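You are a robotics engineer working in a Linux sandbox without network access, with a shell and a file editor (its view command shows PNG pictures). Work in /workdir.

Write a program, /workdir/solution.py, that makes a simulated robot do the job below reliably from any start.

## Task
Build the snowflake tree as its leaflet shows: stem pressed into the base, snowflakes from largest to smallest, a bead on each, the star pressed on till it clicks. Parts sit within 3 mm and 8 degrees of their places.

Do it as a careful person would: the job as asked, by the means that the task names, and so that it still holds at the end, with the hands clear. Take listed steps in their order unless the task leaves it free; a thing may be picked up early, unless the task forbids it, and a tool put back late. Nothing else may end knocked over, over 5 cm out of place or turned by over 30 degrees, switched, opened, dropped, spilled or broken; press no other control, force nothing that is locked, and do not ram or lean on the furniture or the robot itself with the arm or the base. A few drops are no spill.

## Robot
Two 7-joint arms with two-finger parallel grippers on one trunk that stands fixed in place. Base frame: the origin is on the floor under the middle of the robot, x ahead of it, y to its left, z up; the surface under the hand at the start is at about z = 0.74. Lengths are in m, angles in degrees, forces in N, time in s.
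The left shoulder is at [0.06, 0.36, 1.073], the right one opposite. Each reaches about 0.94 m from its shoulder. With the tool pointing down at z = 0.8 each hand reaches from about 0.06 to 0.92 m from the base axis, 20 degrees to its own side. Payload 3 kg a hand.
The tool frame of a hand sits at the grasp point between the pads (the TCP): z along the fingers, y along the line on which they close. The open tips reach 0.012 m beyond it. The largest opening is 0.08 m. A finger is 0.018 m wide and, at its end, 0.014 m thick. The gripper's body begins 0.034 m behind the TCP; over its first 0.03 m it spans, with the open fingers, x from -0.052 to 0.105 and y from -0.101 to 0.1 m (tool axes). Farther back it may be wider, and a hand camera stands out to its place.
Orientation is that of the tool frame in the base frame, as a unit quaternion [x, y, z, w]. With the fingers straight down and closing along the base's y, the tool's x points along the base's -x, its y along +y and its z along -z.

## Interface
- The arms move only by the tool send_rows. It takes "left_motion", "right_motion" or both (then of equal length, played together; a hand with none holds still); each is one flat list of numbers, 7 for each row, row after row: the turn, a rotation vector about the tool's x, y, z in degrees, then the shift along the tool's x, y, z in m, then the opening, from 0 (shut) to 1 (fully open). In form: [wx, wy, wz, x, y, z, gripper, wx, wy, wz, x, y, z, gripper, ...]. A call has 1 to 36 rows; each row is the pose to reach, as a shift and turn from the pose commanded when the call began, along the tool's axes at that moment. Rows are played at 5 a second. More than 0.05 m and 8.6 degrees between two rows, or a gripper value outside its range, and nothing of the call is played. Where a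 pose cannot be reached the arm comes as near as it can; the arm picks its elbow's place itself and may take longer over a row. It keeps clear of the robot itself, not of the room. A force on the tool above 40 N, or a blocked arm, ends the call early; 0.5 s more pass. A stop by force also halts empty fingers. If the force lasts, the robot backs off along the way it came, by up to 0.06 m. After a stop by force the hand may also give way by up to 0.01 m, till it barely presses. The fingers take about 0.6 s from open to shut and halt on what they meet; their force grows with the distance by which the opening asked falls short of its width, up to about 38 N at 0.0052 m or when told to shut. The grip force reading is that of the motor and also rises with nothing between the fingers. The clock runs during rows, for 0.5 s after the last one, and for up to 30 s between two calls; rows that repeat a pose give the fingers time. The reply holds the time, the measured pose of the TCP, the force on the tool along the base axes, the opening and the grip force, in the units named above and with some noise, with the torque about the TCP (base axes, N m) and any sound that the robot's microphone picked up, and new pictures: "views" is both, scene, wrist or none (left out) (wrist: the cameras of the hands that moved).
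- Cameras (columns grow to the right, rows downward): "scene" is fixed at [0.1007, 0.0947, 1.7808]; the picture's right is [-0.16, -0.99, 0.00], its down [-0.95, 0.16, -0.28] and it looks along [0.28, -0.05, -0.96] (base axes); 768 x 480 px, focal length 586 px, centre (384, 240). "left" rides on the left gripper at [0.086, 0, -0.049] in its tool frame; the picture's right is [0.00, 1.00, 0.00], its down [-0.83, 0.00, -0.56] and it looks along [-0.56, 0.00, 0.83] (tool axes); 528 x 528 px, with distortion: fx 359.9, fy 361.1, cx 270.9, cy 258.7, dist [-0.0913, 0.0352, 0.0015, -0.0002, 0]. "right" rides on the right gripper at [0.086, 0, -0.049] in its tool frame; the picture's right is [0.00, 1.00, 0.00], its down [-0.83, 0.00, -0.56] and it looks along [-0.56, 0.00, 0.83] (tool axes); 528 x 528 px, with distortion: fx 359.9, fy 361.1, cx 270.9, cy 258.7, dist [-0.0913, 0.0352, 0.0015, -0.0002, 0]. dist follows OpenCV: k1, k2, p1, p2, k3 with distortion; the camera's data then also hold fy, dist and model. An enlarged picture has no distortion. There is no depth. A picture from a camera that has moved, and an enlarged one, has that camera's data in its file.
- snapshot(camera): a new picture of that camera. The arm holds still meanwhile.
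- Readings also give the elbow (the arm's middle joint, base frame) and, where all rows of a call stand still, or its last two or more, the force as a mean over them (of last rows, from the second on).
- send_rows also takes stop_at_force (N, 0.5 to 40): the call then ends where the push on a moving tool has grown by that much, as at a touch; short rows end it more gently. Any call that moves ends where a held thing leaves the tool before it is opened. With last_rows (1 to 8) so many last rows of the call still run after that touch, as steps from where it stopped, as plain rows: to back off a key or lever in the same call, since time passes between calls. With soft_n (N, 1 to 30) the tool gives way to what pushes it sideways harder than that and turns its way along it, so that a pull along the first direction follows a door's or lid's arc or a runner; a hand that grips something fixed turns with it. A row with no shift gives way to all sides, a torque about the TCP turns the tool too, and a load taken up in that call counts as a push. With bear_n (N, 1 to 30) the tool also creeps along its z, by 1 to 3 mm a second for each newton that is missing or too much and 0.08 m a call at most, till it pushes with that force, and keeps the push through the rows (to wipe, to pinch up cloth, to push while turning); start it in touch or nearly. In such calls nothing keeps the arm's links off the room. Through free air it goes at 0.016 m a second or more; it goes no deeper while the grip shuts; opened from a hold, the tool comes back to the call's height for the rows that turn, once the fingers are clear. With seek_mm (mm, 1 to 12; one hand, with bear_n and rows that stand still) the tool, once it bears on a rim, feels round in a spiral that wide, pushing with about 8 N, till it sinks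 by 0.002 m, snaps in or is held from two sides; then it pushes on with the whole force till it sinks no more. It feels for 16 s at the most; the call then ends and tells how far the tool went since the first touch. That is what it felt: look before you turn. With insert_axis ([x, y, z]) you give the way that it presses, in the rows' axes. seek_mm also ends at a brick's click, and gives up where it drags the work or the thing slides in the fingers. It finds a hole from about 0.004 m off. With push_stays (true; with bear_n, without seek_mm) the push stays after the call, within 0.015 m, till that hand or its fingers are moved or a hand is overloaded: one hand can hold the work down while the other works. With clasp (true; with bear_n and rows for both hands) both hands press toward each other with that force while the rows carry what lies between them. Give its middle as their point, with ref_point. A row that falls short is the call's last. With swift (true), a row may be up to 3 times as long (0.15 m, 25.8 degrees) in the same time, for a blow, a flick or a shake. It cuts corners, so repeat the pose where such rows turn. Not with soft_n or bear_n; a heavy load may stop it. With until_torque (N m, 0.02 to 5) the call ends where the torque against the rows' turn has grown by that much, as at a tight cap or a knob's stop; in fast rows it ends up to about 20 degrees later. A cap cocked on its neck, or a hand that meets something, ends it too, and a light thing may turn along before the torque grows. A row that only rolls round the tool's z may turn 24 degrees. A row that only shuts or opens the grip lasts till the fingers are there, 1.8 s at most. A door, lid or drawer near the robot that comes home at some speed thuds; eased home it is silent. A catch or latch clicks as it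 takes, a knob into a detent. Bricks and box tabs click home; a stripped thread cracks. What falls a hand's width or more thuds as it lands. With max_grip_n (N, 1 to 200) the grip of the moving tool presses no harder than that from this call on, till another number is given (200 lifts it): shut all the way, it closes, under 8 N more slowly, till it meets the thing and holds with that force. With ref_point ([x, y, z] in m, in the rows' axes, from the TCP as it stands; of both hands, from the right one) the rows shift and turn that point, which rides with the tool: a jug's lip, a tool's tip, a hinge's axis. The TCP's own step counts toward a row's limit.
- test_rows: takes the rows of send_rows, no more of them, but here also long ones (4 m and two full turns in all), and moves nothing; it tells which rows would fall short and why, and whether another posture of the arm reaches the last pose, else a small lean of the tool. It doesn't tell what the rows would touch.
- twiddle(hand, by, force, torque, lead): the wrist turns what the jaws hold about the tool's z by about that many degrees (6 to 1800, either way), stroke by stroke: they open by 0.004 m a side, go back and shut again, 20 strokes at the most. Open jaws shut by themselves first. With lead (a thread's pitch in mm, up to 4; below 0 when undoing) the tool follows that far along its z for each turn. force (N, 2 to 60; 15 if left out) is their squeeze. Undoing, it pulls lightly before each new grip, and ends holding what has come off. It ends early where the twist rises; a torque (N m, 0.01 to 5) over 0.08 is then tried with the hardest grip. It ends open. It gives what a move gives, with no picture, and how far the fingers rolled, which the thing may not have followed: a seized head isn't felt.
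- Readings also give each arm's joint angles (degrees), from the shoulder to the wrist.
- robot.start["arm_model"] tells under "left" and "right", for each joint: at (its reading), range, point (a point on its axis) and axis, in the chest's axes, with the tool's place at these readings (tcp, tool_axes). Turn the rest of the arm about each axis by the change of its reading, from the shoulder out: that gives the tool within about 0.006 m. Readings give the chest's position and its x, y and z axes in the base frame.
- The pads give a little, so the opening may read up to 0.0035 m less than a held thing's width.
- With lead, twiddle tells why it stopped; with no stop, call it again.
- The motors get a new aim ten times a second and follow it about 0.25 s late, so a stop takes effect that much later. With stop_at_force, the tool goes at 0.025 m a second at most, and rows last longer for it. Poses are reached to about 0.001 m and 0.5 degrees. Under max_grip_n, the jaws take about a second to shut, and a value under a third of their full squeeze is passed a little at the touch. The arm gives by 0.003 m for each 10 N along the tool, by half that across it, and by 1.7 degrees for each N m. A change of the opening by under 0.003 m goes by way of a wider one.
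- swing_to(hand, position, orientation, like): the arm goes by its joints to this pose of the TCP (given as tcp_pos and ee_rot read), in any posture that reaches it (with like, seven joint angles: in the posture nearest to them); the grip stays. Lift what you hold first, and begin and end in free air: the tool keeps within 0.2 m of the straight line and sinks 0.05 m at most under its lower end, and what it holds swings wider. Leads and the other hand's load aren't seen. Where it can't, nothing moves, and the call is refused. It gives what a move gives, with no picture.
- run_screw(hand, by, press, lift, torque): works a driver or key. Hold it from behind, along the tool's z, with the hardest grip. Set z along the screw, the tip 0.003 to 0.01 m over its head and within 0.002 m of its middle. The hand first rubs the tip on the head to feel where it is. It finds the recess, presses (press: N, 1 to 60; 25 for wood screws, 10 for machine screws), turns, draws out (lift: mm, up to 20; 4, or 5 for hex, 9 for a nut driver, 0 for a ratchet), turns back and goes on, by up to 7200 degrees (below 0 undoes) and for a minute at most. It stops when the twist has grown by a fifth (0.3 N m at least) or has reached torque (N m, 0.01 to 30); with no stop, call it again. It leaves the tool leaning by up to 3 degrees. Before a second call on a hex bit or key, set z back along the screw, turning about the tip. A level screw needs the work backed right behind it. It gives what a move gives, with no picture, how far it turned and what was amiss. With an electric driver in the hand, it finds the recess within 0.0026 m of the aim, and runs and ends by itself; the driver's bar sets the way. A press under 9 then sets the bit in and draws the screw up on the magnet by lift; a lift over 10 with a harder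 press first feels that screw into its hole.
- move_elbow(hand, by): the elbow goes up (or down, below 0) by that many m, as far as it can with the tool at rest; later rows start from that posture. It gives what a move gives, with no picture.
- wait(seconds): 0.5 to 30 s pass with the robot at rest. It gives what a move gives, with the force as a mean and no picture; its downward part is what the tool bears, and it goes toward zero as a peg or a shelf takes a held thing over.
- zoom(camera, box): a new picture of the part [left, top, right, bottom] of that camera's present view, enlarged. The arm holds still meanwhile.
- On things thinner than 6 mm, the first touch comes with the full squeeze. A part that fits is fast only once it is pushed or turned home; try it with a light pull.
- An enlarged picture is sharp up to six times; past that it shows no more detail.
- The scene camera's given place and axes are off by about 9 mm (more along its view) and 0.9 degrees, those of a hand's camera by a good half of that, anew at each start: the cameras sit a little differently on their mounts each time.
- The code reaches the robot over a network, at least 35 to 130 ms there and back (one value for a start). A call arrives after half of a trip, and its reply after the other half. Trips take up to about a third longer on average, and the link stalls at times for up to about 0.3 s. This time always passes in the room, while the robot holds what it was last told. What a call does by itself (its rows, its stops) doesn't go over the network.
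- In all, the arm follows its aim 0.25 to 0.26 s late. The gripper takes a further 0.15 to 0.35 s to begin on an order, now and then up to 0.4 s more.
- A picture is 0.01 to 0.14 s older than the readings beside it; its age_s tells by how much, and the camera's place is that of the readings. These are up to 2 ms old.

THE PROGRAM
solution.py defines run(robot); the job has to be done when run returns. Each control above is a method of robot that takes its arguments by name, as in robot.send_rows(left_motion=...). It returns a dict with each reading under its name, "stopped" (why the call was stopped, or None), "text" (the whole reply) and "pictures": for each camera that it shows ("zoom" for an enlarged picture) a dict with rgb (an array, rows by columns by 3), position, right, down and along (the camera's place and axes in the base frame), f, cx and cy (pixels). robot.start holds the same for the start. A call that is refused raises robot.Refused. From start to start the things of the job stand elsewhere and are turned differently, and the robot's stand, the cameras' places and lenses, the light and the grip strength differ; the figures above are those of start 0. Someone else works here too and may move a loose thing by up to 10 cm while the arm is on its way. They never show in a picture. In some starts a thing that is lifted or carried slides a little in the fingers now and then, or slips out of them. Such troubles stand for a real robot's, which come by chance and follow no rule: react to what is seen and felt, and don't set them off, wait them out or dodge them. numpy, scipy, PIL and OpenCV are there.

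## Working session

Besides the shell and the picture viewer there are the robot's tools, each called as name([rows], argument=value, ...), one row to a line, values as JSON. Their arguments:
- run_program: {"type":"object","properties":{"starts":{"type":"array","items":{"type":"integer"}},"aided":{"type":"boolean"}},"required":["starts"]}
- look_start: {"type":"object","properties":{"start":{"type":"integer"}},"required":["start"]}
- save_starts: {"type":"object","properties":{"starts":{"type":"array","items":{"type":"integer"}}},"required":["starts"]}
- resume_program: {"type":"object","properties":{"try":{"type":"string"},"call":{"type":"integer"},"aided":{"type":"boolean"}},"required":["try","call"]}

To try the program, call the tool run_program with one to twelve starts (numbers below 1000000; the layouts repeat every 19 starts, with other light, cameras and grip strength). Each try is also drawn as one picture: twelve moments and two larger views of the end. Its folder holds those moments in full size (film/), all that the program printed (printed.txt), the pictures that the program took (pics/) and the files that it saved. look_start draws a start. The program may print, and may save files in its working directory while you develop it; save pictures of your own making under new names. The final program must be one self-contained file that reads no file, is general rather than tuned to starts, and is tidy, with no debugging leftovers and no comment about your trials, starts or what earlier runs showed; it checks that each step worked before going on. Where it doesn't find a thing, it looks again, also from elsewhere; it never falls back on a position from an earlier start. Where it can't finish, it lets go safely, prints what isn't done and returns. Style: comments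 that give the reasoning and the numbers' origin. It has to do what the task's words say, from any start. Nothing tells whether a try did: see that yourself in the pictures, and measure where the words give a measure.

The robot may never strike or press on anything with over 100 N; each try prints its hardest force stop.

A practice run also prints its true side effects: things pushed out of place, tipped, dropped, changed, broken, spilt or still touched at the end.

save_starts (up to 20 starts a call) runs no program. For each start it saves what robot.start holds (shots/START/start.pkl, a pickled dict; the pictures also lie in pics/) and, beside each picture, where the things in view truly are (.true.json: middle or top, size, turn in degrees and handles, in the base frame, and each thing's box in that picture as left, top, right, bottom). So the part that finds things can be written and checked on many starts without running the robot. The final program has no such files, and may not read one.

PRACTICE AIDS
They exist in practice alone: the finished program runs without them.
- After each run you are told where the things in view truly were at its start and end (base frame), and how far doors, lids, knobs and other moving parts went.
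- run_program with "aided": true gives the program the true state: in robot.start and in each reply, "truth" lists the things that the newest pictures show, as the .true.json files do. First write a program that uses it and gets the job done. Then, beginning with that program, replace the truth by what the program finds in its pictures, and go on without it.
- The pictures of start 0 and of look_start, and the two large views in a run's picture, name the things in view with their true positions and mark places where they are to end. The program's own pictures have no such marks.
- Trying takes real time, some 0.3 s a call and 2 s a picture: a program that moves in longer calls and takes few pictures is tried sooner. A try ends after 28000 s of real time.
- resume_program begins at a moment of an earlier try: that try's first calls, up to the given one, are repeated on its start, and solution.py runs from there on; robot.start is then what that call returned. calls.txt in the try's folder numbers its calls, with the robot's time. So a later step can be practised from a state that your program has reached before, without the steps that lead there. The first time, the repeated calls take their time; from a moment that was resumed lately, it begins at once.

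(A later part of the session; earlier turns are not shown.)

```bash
    def add(self, shape, level=0):
        """Put a part of this shape on the tree."""
        name = self.to_do[0]
        for _ in range(TRIES):
            parts = [part for part in self.world.loose if part.shape is shape]
            if not parts:
                self.search(None)
                continue
            choice = self.choose(parts, self.tree_target(shape, level))
            if choice is None:
                raise GiveUp(f"no hand can bring {name} to the tree")
            part, arm = choice[:2]
            try:
                if not self.pick(*choice):
                    continue
                self.press_home(arm) if shape in (STEM, STAR) else self.thread(arm, level)
                self.to_do.pop(0)
                return
            except Mishap as mishap:
                print(f"{name}: {mishap}")
                if arm.load:
                    raise GiveUp("a mishap")
                self.let_go(arm, arm.hand[2, 3] + 0.05)
                self.lose_sight_of(part, arm.hand[:3, 3])
        raise GiveUp(f"{name} would not go on")

    def build(self):
        self.survey()
        self.search(None)
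        if self.world.tree is None:
            raise GiveUp("the base was not found")
        self.make_room()
        self.add(STEM)
        for level, flake in enumerate(FLAKES):
            self.add(flake, level)
            self.add(BEAD, level)
        self.add(STAR)


def run(robot):
    builder = Builder(robot)
    try:
        builder.build()
        print("The tree is built.")
    except (GiveUp, Mishap, robot.Refused) as reason:
        print(f"Stopped, because {reason}. Not done: {', '.join(builder.to_do)}.")
    for arm in builder.arms:
        builder.park(arm)
E
cat > dev/debug.py <<'E'


# ======================= DEBUG HARNESS (not in the final file)
import time as _time, traceback as _tb, pickle as _pk
np.set_printoptions(precision=4, suppress=True, linewidth=170)
_log = open('log.txt', 'w'); _S = {'n': 0, 'calls': 0, 'truth': [], 't': 0, 'pics': 0, 'quiet': False}
def _say(*a): print('[%d %.0fs]' % (_S['calls'], _S['t']), *a, file=_log, flush=True)
_vinit = View.__init__
def _keep(self, picture, lens):
    _vinit(self, picture, lens); rgb = np.ascontiguousarray(picture['rgb'])
    if 'dist' in picture: rgb = cv2.undistort(rgb, np.array([[self.focal[0],0,self.centre[0]],[0,self.focal[1],self.centre[1]],[0,0,1]]), np.asarray(picture['dist'],float))
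    self.rgb = rgb; self.call = _S['calls']
View.__init__ = _keep
def _draw(view, items, text):
    im = view.rgb[..., ::-1].copy(); im[view.hidden > 0] = im[view.hidden > 0]*.7+np.array([70,0,0])
    for shape, place in items:
        for P, _ in (outline(shape, place, view), hole_rim(shape, place, view)):
            for p in view.project(apply(place, P)) if len(P) else []:
                if abs(p).max() < 3000: cv2.circle(im, (int(p[0]*16), int(p[1]*16)), 14, (255,255,0), -1, cv2.LINE_AA, 4)
    cv2.putText(im, text, (3, 520), 0, .6, (0,255,255), 2); return im
def _truth(shape, place):
    c = place[:3,3] + place[:3,2]*{'stem': .0775, 'star': -.005}.get(shape.kind, 0)
    T = [t for t in _S['truth'] if shape.kind in t['name'] and (shape.kind != 'flake' or abs(max(t['size'])-2*shape.radius) < .004)]
    if not T: return ''
    t = min(T, key=lambda t: np.linalg.norm(t['centre']-c))
    return 'ERR %s yaw %.1f truetilt %s' % (((c-t['centre'])*1e3).round(1), wrapped(bearing(place[:3,0])-t['yaw'], shape.step or 1e-9), t['tilt'])
_fit_group = fit_group
def fit_group(group, guess, views, doubt, pivot=None, reach=0.005):
    place, q = _fit_group(group, guess, views, doubt, pivot, reach)
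    if not _S['quiet']:
        import sys; f = sys._getframe(1); who = (f.f_back if f.f_code.co_name == 'fit' else f).f_code.co_name
        _S['n'] += 1
        _say('  fit%03d' % _S['n'], who, group[0][0].kind, 'q %.2f' % q, 'd', ((place[:3,3]-guess[:3,3])*1e3).round(1), '%.1f deg' % difference(place, guess)[1], 'tilt %.1f' % angle_between(place[:3,2], UP), _truth(group[0][0], place))
        for i, v in enumerate(views[:2]):
            cv2.imwrite('f%03d%s.jpg' % (_S['n'], 'b'*i), _draw(v, [(s, place@seat) for s, seat in group], '%s c%d q%.2f' % (who, v.call, q)), [1, 85])
    return place, q
_find_all = find_all
def find_all(shape, views, world, area, wanted):
    _S['quiet'] = True; r = _find_all(shape, views, world, area, wanted); _S['quiet'] = False
    for p in r: _say('  found', shape.kind, p[:3,3], 'tilt %.0f' % angle_between(p[:3,2], UP), _truth(shape, p))
    if len(r) < wanted: _say('  MISSING', shape.kind, wanted-len(r))
    return r
_calibrate = calibrate
def calibrate(views):
    r = _calibrate(views); _say('calib', len(views), np.array(r), views[0].lens.seat[:3,3]*1e3, views[0].lens.cast); return r
def _wrap(name, show=lambda a, r: ''):
    f = getattr(Builder, name)
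    def g(self, *a, **k):
        if name not in ('choose', 'bring'): _say(name, self.to_do[:1])
        t = _time.process_time()
        try: r = f(self, *a, **k)
        except Mishap as e: _say('MISHAP in', name, e); raise
        s = show(a, r)
        if s: _say(' ', name, s, 'cpu %.1f' % (_time.process_time()-t))
        return r
    setattr(Builder, name, g)
def _hs(h): return '%s head %.0f tilt %.0f' % (h[:3,3].round(3), heading_of(h), angle_between(h[:3,2], -UP))
_wrap('choose', lambda a, r: 'NONE' if r is None else '%s %s %s' % (r[0].name, r[1].side, _hs(r[2])))
_wrap('bring', lambda a, r: '%s fall %.3f' % (_hs(r[0]), r[1]))
for _n in ('pick', 'thread', 'press_home', 'set_aside', 'search'): _wrap(_n)
_survey = Builder.survey
def _sv(self):
    _survey(self); H = self.world.heights()
    cv2.imwrite('heights.png', cv2.applyColorMap((np.sqrt(np.clip((H-.735)/.3,0,1))*255).astype(np.uint8), cv2.COLORMAP_TURBO)[::-1,::-1][:550])
Builder.survey = _sv
class _Spy:
    def __init__(s, robot): s.robot, s.start, s.Refused = robot, robot.start, robot.Refused; _S['truth'] = robot.start.get('truth', [])
    def __getattr__(s, name):
        def call(**k):
            r = getattr(s.robot, name)(**k); _S['calls'] += 1; _S['t'] = r.get('time', _S['t'])
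            if r.get('pictures') and 'truth' in r: _S['truth'] = r['truth'] + [t for t in _S['truth'] if 'bead' in t['name'] and all(apart(t['centre'], u['centre']) > .002 for u in r['truth']) or t['name'] not in [u['name'] for u in r['truth']]]
            extra = [l for l in r['text'].split('\n') if l.strip() and not l.startswith(('left_', 'right_', 'chest', 'time', 'truth', 'every row'))]
            if name == 'send_rows' and (r['stopped'] or extra) or name == 'test_rows' and extra:
                side = 'left' if 'left_motion' in k else 'right'
                _say('   ', name, side, {a: b for a, b in k.items() if 'motion' not in a}, r.get(side+'_tcp_pos'), r.get(side+'_wrist_force'), r.get(side+'_finger_gap'), r['stopped'], ' | '.join(extra)[:260])
            return r
        return call
_run = run
def run(robot):
    try: _run(_Spy(robot))
    except Exception: _say(_tb.format_exc()); print(_tb.format_exc()[-400:])
    _say('end cpu %.0f' % _time.process_time())
E
cat > dev/build.sh <<'E'
#!/bin/bash
cd /workdir
cat dev/head.py dev/p[1-9]_*.py > solution.py
[ "$1" = final ] || cat dev/debug.py >> solution.py
python -c "import ast;ast.parse(open('/workdir/solution.py').read())" && wc -l solution.py
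E
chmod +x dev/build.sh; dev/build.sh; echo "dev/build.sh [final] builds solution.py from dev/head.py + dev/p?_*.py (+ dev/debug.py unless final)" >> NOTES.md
cat > dev/t11.py <<'E'
exec(open('/workdir/dev/off.py').read())
for f in ('p5_arm','p6_plan','p7_job'): exec(open(f'/workdir/dev/{f}.py').read())
import pickle
class Rob: pass
rob=Rob(); rob.start=pickle.load(open('shots/7/start.pkl','rb')); rob.test_rows=lambda **k:{'text':''}
B=Builder(rob)
for a in B.arms:
    w,f,st,roll,bend=a.posture(a.hand); print(a.side,a.middle_roll,w,st,roll,bend,rob.start[a.side+'_joint angles'],np.array(rob.start['arm_model'][a.side]['point'][5])+[0,0,1.073],len(a.body),len(a.forearm))
V=survey('010_start7'); vs=V['left']+V['right']; W=B.world
W.mat=find_mat(vs,.752); W.ground=map_ground(vs,W.mat)
B.unfound=([("base", BASE), ("stem", STEM), ("star", STAR)] + [("bead", BEAD)] * 7+ [(f"flake {level + 1}", flake) for level, flake in enumerate(FLAKES)])
B.find_in(vs,W.on_mat(CELL_PLACES,.15)); print(B.unfound)
for p in W.loose:
    if p.shape is not BEAD: W.note_fixture(p)
pickle.dump((W.mat,W.ground,W.fixtures,W.tree,[(p.name,p.place) for p in W.loose]),open('/tmp/w7.pkl','wb'))
def hs(h): return '%s head %.0f tilt %.0f' % (h[:3,3].round(3), heading_of(h), angle_between(h[:3,2], -UP))
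for p in W.loose:
    lev=FLAKES.index(p.shape) if p.shape in FLAKES else 0
    W.built=FINISHED_TREE[:1] if p.shape is STEM else FINISHED_TREE[:2+lev+(p.shape is BEAD)+7*(p.shape is STAR)]
    t=time.time(); T=B.tree_target(p.shape,lev); r=plans(B.arms,p,W.heights(p),T)
    print(p.name,'%.1fs'%(time.time()-t),*( ['cost %.1f'%r[0][0],r[0][1].side,hs(r[0][2]),'->',hs(r[0][4]),'fall %.3f'%T.best_hand(r[0][1],p.shape,np.linalg.inv(r[0][2])@p.place,r[0][3],r[0][2])[2]] if r else ['NONE',p.place[:3,3]]))
for ox,oy in ((0,0),(.25,0),(.2,-.15),(0,.05)):
  for a in B.arms:
    out=[]
    for (ah,asd),d,h,l in SURVEY:
        v=B.viewpoint(a,np.array([.45+ox+ah,.02+oy+asd*a.sign,.752]),d,h*a.sign,l); out.append('None' if v is None else '%s %.1f'%(v[:3,3].round(2),a.strain(v)))
    aim=np.array([.49+ox,.02+oy,.924]); sight=aim-(a.shoulder+[.33,.15*a.sign,.02]); v=B.viewpoint(a,aim,np.linalg.norm(sight),bearing(-sight),34-angle_between(unit(sight),-UP))
    print(ox,oy,a.side,*out,'park',None if v is None else (v[:3,3].round(2),np.round(a.posture(v)[2:],2)))
E
python dev/t11.py
```

```text
1524 solution.py
left 224.97458107508567 [0.5507 0.1931 1.2121] 0.5365591765444944 -63.75923634902384 55.72202202646094 [13.4, 13.7, 5.7, 110.7, -1.6, 55.6, 19.9] [0.5512 0.1947 1.212 ] 4106 3420
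right -224.96784501265117 [ 0.3707 -0.2817  1.3024] 0.3940214397739607 59.116406307711316 64.52322502837018 [6.6, -25.7, 6.9, 141.1, 3.3, 64.5, 11.4] [ 0.3697 -0.2775  1.3023] 4106 3420
[]
stem 0.8s cost 0.1 right [ 0.65 -0.18  0.92] head -150 tilt 0 -> [ 0.69  -0.029  0.926] head -154 tilt 0 fall 0.000
star 0.1s cost 2.3 right [ 0.535 -0.225  0.791] head -90 tilt 0 -> [ 0.69  -0.029  0.97 ] head -90 tilt 0 fall 0.000
bead 0.9s NONE [ 0.5631 -0.0476  0.7595]
bead 0.9s NONE [0.6089 0.0583 0.7595]
bead 1.0s NONE [ 0.5072 -0.0167  0.7595]
bead 0.3s NONE [0.8531 0.1441 0.7475]
bead 1.0s NONE [ 0.4577 -0.2743  0.7475]
bead 0.8s NONE [ 0.6305 -0.4243  0.7475]
bead 0.2s NONE [ 0.474  -0.215   0.7508]
flake 1 0.1s NONE [0.7347 0.2507 0.766 ]
flake 2 0.1s NONE [ 0.7401 -0.3047  0.766 ]
flake 3 0.1s NONE [0.5895 0.2404 0.766 ]
flake 4 0.1s NONE [ 0.6    -0.2997  0.766 ]
flake 5 0.1s NONE [0.7501 0.1155 0.766 ]
flake 6 0.1s NONE [ 0.7553 -0.1746  0.766 ]
flake 7 0.1s NONE [0.6398 0.1203 0.766 ]
0 0 left [0.44 0.16 1.07] 0.0 [0.38 0.07 1.05] 4.0 [0.31 0.26 1.05] 0.0 [0.39 0.28 1.05] 0.0 [0.43 0.18 1.04] 0.0 [0.43 0.11 1.03] 0.0 park (array([0.41, 0.41, 1.1 ]), array([ 0.36, 72.8 , 78.85]))
0 0 right [ 0.44 -0.12  1.07] 0.0 [ 0.39 -0.07  1.05] 3.9 [ 0.31 -0.22  1.05] 0.0 [ 0.39 -0.24  1.05] 0.0 [ 0.43 -0.14  1.05] 0.0 [ 0.43 -0.06  1.04] 0.0 park (array([ 0.41, -0.42,  1.11]), array([  0.37, -74.34,  80.6 ]))
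0.25 0 left [0.69 0.16 1.07] 2.1 [0.61 0.02 1.05] 2.9 [0.56 0.26 1.05] 0.0 [0.64 0.28 1.05] 0.0 [0.68 0.18 1.04] 0.0 [0.68 0.11 1.03] 0.0 park (array([0.45, 0.43, 1.11]), array([ 0.34, 57.08, 63.56]))
0.25 0 right [ 0.69 -0.12  1.07] 2.8 [0.6  0.02 1.05] 3.2 [ 0.56 -0.22  1.05] 0.0 [ 0.64 -0.24  1.05] 0.0 [ 0.68 -0.14  1.05] 0.0 [ 0.68 -0.06  1.04] 0.0 park (array([ 0.44, -0.43,  1.11]), array([  0.34, -59.49,  66.06]))
0.2 -0.15 left [0.64 0.01 1.07] 2.1 [ 0.55 -0.11  1.05] 4.0 [0.51 0.11 1.05] 0.0 [0.59 0.13 1.05] 0.0 [0.63 0.03 1.04] 0.0 [ 0.63 -0.04  1.03] 0.0 park (array([0.43, 0.42, 1.11]), array([ 0.35, 66.15, 73.15]))
0.2 -0.15 right [ 0.64 -0.27  1.07] 0.0 [ 0.55 -0.13  1.05] 2.4 [ 0.51 -0.37  1.05] 0.0 [ 0.59 -0.39  1.05] 0.0 [ 0.63 -0.29  1.05] 0.0 [ 0.63 -0.21  1.04] 0.7 park (array([ 0.45, -0.44,  1.1 ]), array([  0.34, -52.32,  60.06]))
0 0.05 left [0.44 0.21 1.07] 0.0 [0.37 0.08 1.05] 4.0 [0.33 0.31 1.05] 0.0 [0.39 0.33 1.05] 0.0 [0.43 0.23 1.04] 0.0 [0.43 0.16 1.03] 0.0 park (array([0.41, 0.41, 1.1 ]), array([ 0.36, 70.74, 76.64]))
0 0.05 right [ 0.44 -0.07  1.07] 0.0 [ 0.4  -0.06  1.05] 3.9 [ 0.31 -0.17  1.05] 0.0 [ 0.39 -0.19  1.05] 0.0 [ 0.43 -0.09  1.05] 0.0 [ 0.43 -0.01  1.04] 0.0 park (array([ 0.41, -0.42,  1.11]), array([  0.37, -75.74,  82.24]))
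```

```bash
cd /workdir && ls dev && wc -l dev/*.py && cat dev/build.sh && cat dev/head.py dev/p1_pictures.py dev/p2_calib.py
```

```text
build.sh
chroma.py
colors.py
debug.py
e1.py
e2.py
e3.py
e4.py
e5.py
e6.py
e7.py
e8.py
head.py
lib0.py
lib1.py
mont.py
off.py
p1_pictures.py
p2_calib.py
p3_shapes.py
p4_world.py
p5_arm.py
p6_plan.py
p7_job.py
t1.py
t10.py
t11.py
t2.py
t3.py
t4.py
t5.py
t6.py
t7.py
t8.py
t9.py
     8 dev/chroma.py
    29 dev/colors.py
    82 dev/debug.py
     8 dev/e1.py
    23 dev/e2.py
    16 dev/e3.py
    17 dev/e4.py
    12 dev/e5.py
    41 dev/e6.py
    30 dev/e7.py
    26 dev/e8.py
    28 dev/head.py
    41 dev/lib0.py
    60 dev/lib1.py
    14 dev/mont.py
    41 dev/off.py
   185 dev/p1_pictures.py
    88 dev/p2_calib.py
   171 dev/p3_shapes.py
   207 dev/p4_world.py
   232 dev/p5_arm.py
    90 dev/p6_plan.py
   441 dev/p7_job.py
     9 dev/t1.py
    14 dev/t10.py
    28 dev/t11.py
    12 dev/t2.py
    13 dev/t3.py
    11 dev/t4.py
    22 dev/t5.py
    17 dev/t6.py
    18 dev/t7.py
    12 dev/t8.py
    15 dev/t9.py
  2061 total
#!/bin/bash
cd /workdir
cat dev/head.py dev/p[1-9]_*.py > solution.py
[ "$1" = final ] || cat dev/debug.py >> solution.py
python -c "import ast;ast.parse(open('/workdir/solution.py').read())" && wc -l solution.py
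"""Build the snowflake tree as its leaflet shows.

The hand cameras are calibrated on the mat's grid and every part is located by fitting its shape to the
pictures. Grips and paths are chosen against a height map of the table. Each part is looked at again just
before it is gripped, in the hand above the tree, and once it is seated; what fails a check is found
again and done over.

Lengths are in m, angles in degrees and forces in N unless a comment says otherwise.
"""
import functools
import itertools
import re

import cv2
import numpy as np
from scipy import ndimage
from scipy.spatial.transform import Rotation

# The workplace, as measured in calibrated pictures.
TABLE_GUESS = 0.74  # from the robot's description; the calibration finds the true height
MAT_SIZE = np.array([0.33, 0.72])
MAT_THICKNESS = 0.012
MAT_COLOUR = np.array([0.215, 0.165])  # ln(R/G) and ln(G/B) under white light
GRID_PITCH = 0.0254
LEAFLET_HEIGHT = 0.265  # an A3 sheet that leans back by 30 degrees: the tallest thing on the table
CLUTTER_HEIGHT = 0.09  # other things beside the mat, of which the label printer is the tallest


# ------------------------------------------------------------------ poses and pictures
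# A pose is a 4x4 matrix in the base frame.

UP = np.array([0.0, 0.0, 1.0])


def pose(turn=np.eye(3), place=(0, 0, 0)):
    result = np.eye(4)
    result[:3, :3], result[:3, 3] = turn, place
    return result


def turn_about(axis, degrees):
    return Rotation.from_euler(axis, degrees, degrees=True).as_matrix()


def turn_by(vector):
    return Rotation.from_rotvec(vector).as_matrix()


def turn_between(start, end):
    """The least turn that takes the unit vector `start` to `end`."""
    normal = np.cross(start, end)
    size = np.linalg.norm(normal)
    return turn_by(normal / max(size, 1e-9) * np.arctan2(size, start @ end))


def apply(transform, points):
    return np.asarray(points, float) @ transform[:3, :3].T + transform[:3, 3]


def shifted(transform, by):
    return pose(transform[:3, :3], transform[:3, 3] + by)


def unit(vector):
    return vector / np.maximum(np.linalg.norm(vector, axis=-1, keepdims=True), 1e-12)


def angle_between(first, second):
    return np.degrees(np.arccos(np.clip(first @ second, -1, 1)))


def bearing(vector):
    return np.degrees(np.arctan2(vector[1], vector[0]))


def towards(degrees):
    return turn_about("z", degrees)[:, 0]


def wrapped(degrees, period=360):
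    return (degrees + period / 2) % period - period / 2


def apart(first, second):
    """Distance of two points as seen from above."""
    return float(np.hypot(first[0] - second[0], first[1] - second[1]))


def difference(first, second):
    """Distance and angle between two poses."""
    cosine = (np.trace(first[:3, :3].T @ second[:3, :3]) - 1) / 2
    return np.linalg.norm(first[:3, 3] - second[:3, 3]), np.degrees(np.arccos(np.clip(cosine, -1, 1)))


def hand_turn(heading, lean=0.0):
    """Fingers down and the camera toward `heading`; `lean` swings the fingers toward the camera's side."""
    return turn_about("z", heading) @ turn_about("y", -lean) @ turn_about("x", 180)


def sample(image, pixels, how=cv2.INTER_LINEAR):
    """The image's values at an array of (column, row) places."""
    flat = np.asarray(pixels, np.float32).reshape(-1, 2)
    grid = np.resize(flat, (len(flat) // 1024 + 1, 1024, 2))  # remap takes no side longer than 32767
    return cv2.remap(image, grid, None, how, borderMode=cv2.BORDER_REPLICATE).ravel()[:len(flat)].reshape(
        np.shape(pixels)[:-1])


def ramp(values, zero, one):
    return np.clip((values - zero) / (one - zero), 0, 1).astype(np.float32)


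def disc(radius):
    return cv2.getStructuringElement(cv2.MORPH_ELLIPSE, (2 * radius + 1, 2 * radius + 1))


def largest_patch(mask):
    labels, count = ndimage.label(mask)
    return labels == 1 + np.argmax(np.bincount(labels.ravel())[1:]) if count else mask


class Lens:
    """What is learnt about one camera during the run: its true seat on its mount, and its colour cast."""

    def __init__(self):
        self.seat = np.eye(4)
        self.doubt = 0.007  # how far off a thing near the camera may seem
        self.cast = np.zeros(2)


class View:
    """A picture without distortion, in colour ratios that shade and exposure leave alone.

    warm = ln(R/G) and yellow = ln(G/B) are 0 on white. The mat reads MAT_COLOUR, the table about
    (0.14, 0.24) and the stem (0.22, 0.38); beads are over 0.5 in warm, green is under -0.15 and gold
    is over 0.5 in yellow.
    """

    def __init__(self, picture, lens):
        self.lens = lens
        axes = Rotation.from_matrix(np.column_stack([picture["right"], picture["down"], picture["along"]]))
        self.given = pose(axes.as_matrix(), picture["position"])
        self.focal = np.array([picture["f"], picture.get("fy", picture["f"])], float)
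        self.centre = np.array([picture["cx"], picture["cy"]], float) - 0.5
        rgb = np.asarray(picture["rgb"], np.float32)
        if "dist" in picture:
            matrix = np.array([[self.focal[0], 0, self.centre[0]], [0, self.focal[1], self.centre[1]], [0, 0, 1]])
            rgb = cv2.undistort(rgb, matrix, np.asarray(picture["dist"], float))
        self.size = np.array(rgb.shape[1::-1])
        self.light = np.log(rgb.mean(axis=2) + 4)
        logs = np.log(cv2.GaussianBlur(rgb, (0, 0), 0.7) + 4)  # the 4 keeps the grain of dark pixels down
        self.ratios = logs[..., :2] - logs[..., 1:]
        self.hidden = np.zeros(self.light.shape, np.uint8)  # where a hand is in the way
        self.scores = {}

    @property
    def frame(self):
        return self.given @ self.lens.seat

    @property
    def eye(self):
        return self.frame[:3, 3]

    def project(self, points):
        frame = self.frame
        local = (points - frame[:3, 3]) @ frame[:3, :3]
        return local[..., :2] / np.maximum(local[..., 2:], 0.005) * self.focal + self.centre

    def rays(self, pixels):
        flat = (np.asarray(pixels, float) - self.centre) / self.focal
        return np.concatenate([flat, np.ones(flat.shape[:-1] + (1,))], axis=-1) @ self.frame[:3, :3].T

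    def at_height(self, pixels, height):
        """Where the rays through these pixels meet the level plane at that height."""
        rays = self.rays(pixels)
        return self.eye + rays * ((height - self.eye[2]) / np.minimum(rays[..., 2:], -1e-3))

    def pixels_per_metre(self, point):
        return self.focal[0] / max((np.asarray(point) - self.eye) @ self.frame[:3, 2], 0.005)

    def shows(self, pixels, border=2):
        """Which of these pixels lie in the picture and not behind a hand."""
        inside = np.all((pixels >= border) & (pixels <= self.size - 1 - border), axis=-1)
        return inside & (sample(self.hidden, pixels, cv2.INTER_NEAREST) == 0)

    def learn_cast(self):
        """Take the camera's colour cast from the mat: the commonest colour that is near enough to the mat's."""
        off = cv2.GaussianBlur(self.ratios, (0, 0), 2)[self.hidden == 0] - MAT_COLOUR
        off = off[(abs(off).max(axis=1) < 0.15) & (self.light[self.hidden == 0] < np.median(self.light))]
        counts, warm, yellow = np.histogram2d(*off.T, bins=60, range=[(-0.15, 0.15)] * 2)
        row, column = np.unravel_index(np.argmax(ndimage.gaussian_filter(counts, 1)), counts.shape)
        self.lens.cast = np.array([warm[row:row + 2].mean(), yellow[column:column + 2].mean()])
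        self.scores.clear()

    def score(self, colour):
        """How well each pixel matches that colour, from 0 to 1; 0.5 lies about midway to what surrounds it."""
        if colour not in self.scores:
            ratios = cv2.GaussianBlur(self.ratios, (0, 0), 1.5) if colour in ("mat", "table") else self.ratios
            warm, yellow = np.moveaxis(ratios - self.lens.cast, -1, 0)
            self.scores[colour] = COLOURS[colour](warm, yellow)
        return self.scores[colour]


COLOURS = {
    "mat": lambda warm, yellow: ramp(np.hypot(warm - MAT_COLOUR[0], yellow - MAT_COLOUR[1]), 0.09, 0.02),
    "table": lambda warm, yellow: ramp(np.hypot(warm - 0.14, yellow - 0.25), 0.10, 0.04),
    "white": lambda warm, yellow: ramp(np.hypot(warm, yellow), 0.20, 0.04),
    "green": lambda warm, yellow: ramp(warm, 0.10, -0.14),
    "red": lambda warm, yellow: ramp(warm - yellow, 0.10, 0.60),
    "wood": lambda warm, yellow: ramp(yellow, 0.23, 0.36),
    "gold": lambda warm, yellow: ramp(yellow - warm, 0.10, 0.32),
}


# ------------------------------------------------------------------ camera calibration
# A hand camera sits about 5 mm and half a degree off its given place, more along its view, and the holes
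# allow under 3 mm. The mat's inch grid serves as the calibration target.

def improve(misses, values, weights, expected, doubt):
    """One Gauss-Newton step on the weighted misses, with a normal prior (expected, doubt) on the values."""
    now = misses(values)
    slopes = np.column_stack([(misses(values + nudge) - now) / 1e-5 for nudge in np.eye(len(values)) * 1e-5])
    stiffness = slopes.T @ (slopes * weights[:, None]) + np.diag(doubt ** -2.0)
    return values - np.linalg.solve(stiffness, slopes.T @ (weights * now) + (values - expected) / doubt ** 2)


def grid_marks(view, most=900):
    """Pixels on the mat's thin bright grid lines, and the direction of the line at each."""
    def slope(rows, columns):
        return ndimage.gaussian_filter(view.light, 1.1, order=(rows, columns))

    xx, xy, yy = slope(0, 2), slope(1, 1), slope(2, 0)
    spread = np.hypot((xx - yy) / 2, xy)
    sharp, blunt = (xx + yy) / 2 - spread, (xx + yy) / 2 + spread
    line = np.arctan2(xy, (xx - yy) / 2) / 2
    across = np.stack([-np.sin(line), np.cos(line)], axis=-1)
    offset = -(slope(0, 1) * across[..., 0] + slope(1, 0) * across[..., 1]) / np.minimum(sharp, -1e-6)
    on_mat = cv2.erode(largest_patch(view.score("mat") > 0.5).astype(np.uint8), disc(5)) > 0
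    rows, columns = np.nonzero(on_mat & (abs(offset) < 0.6) & (sharp < -0.004) & (abs(blunt) < -0.4 * sharp))
    # Of the stronger half, which is clear of the grain, take marks evenly from the whole picture.
    strong = np.nonzero(sharp[rows, columns] <= np.median(sharp[rows, columns]))[0] if len(rows) else rows
    chosen = strong[::len(strong) // most + 1]
    rows, columns = rows[chosen], columns[chosen]
    across = across[rows, columns]
    pixels = np.column_stack([columns, rows]) + across * offset[rows, columns, None]
    return pixels, across[:, ::-1] * [1, -1]


def calibrate(views):
    """Set the seat of the views' camera. Returns the mat's height and turn, and the share of marks that fit.

    The values are the seat's turn and shift, and the mat's height, turn and grid phase. Views are added
    one by one, so that each starts within half a square of where the earlier ones put the lines.
    """
    lens = views[0].lens
    batch = []

    def places(values):
        """For each view and family of lines, how far across the grid its marks lie."""
        lens.seat = pose(turn_by(values[:3]), values[3:6])
        return [((view.at_height(pixels, values[6]) - middle) @ turn_by(UP * values[7]))[:, axis] - values[8 + axis]
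                for view, pixels, axis in batch]

    def wave(place):
        return np.exp(2j * np.pi * place / GRID_PITCH).mean()

    def phase(place):
        return np.angle(wave(place)) / (2 * np.pi) * GRID_PITCH

    expected = np.array([0, 0, 0, 0, 0, 0, TABLE_GUESS + MAT_THICKNESS, 0, 0, 0])
    doubt = np.array([0.006, 0.006, 0.006, 0.004, 0.004, 0.012, 0.005, 10, 10, 10])
    values = expected.copy()
    lens.seat = np.eye(4)
    for view in views:
        pixels, along = grid_marks(view)
        points = view.at_height(pixels, values[6])
        steps = view.at_height(pixels + along, values[6]) - points
        directions = np.arctan2(steps[:, 1], steps[:, 0])
        turn = values[7] if batch else np.angle(np.exp(4j * directions).sum()) / 4
        families = [pixels[abs(np.cos(directions - turn)) < 0.23], pixels[abs(np.sin(directions - turn)) < 0.23]]
        if min(map(len, families)) < 50:
            continue
        batch += [(view, families[0], 0), (view, families[1], 1)]
        if len(batch) == 2:
            # The seat's error along the view scales the grid by up to a tenth: search it, with the mat's turn.
            middle = points.mean(axis=0)
            trials = [expected + [0, 0, 0, 0, 0, back, 0, turn + more, 0, 0]
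                      for back in np.arange(-0.04, 0.041, 0.004) for more in np.arange(-0.03, 0.031, 0.01)]
            values = max(trials, key=lambda trial: sum(abs(wave(place)) for place in places(trial)))
            values[8:] = [phase(place) for place in places(values)]
        for reach in (0.004, 0.003, 0.002, 0.001, 0.0007, 0.0007):
            now = places(values)
            strays = np.concatenate([wrapped(place - phase(place), GRID_PITCH) for place in now])
            lines = np.concatenate([np.round((place - phase(place)) / GRID_PITCH) * GRID_PITCH for place in now])
            weights = 0.002 ** -2 / (1 + (strays / reach) ** 2) ** 2
            values = improve(lambda trial: np.concatenate(places(trial)) - lines, values, weights, expected, doubt)
    if len(batch) < 8:
        return expected[6], 0.0, 0.0
    share = min(np.mean(abs(wrapped(place, GRID_PITCH)) < 0.0008) for place in places(values))
    return values[6], np.degrees(values[7]), share
```

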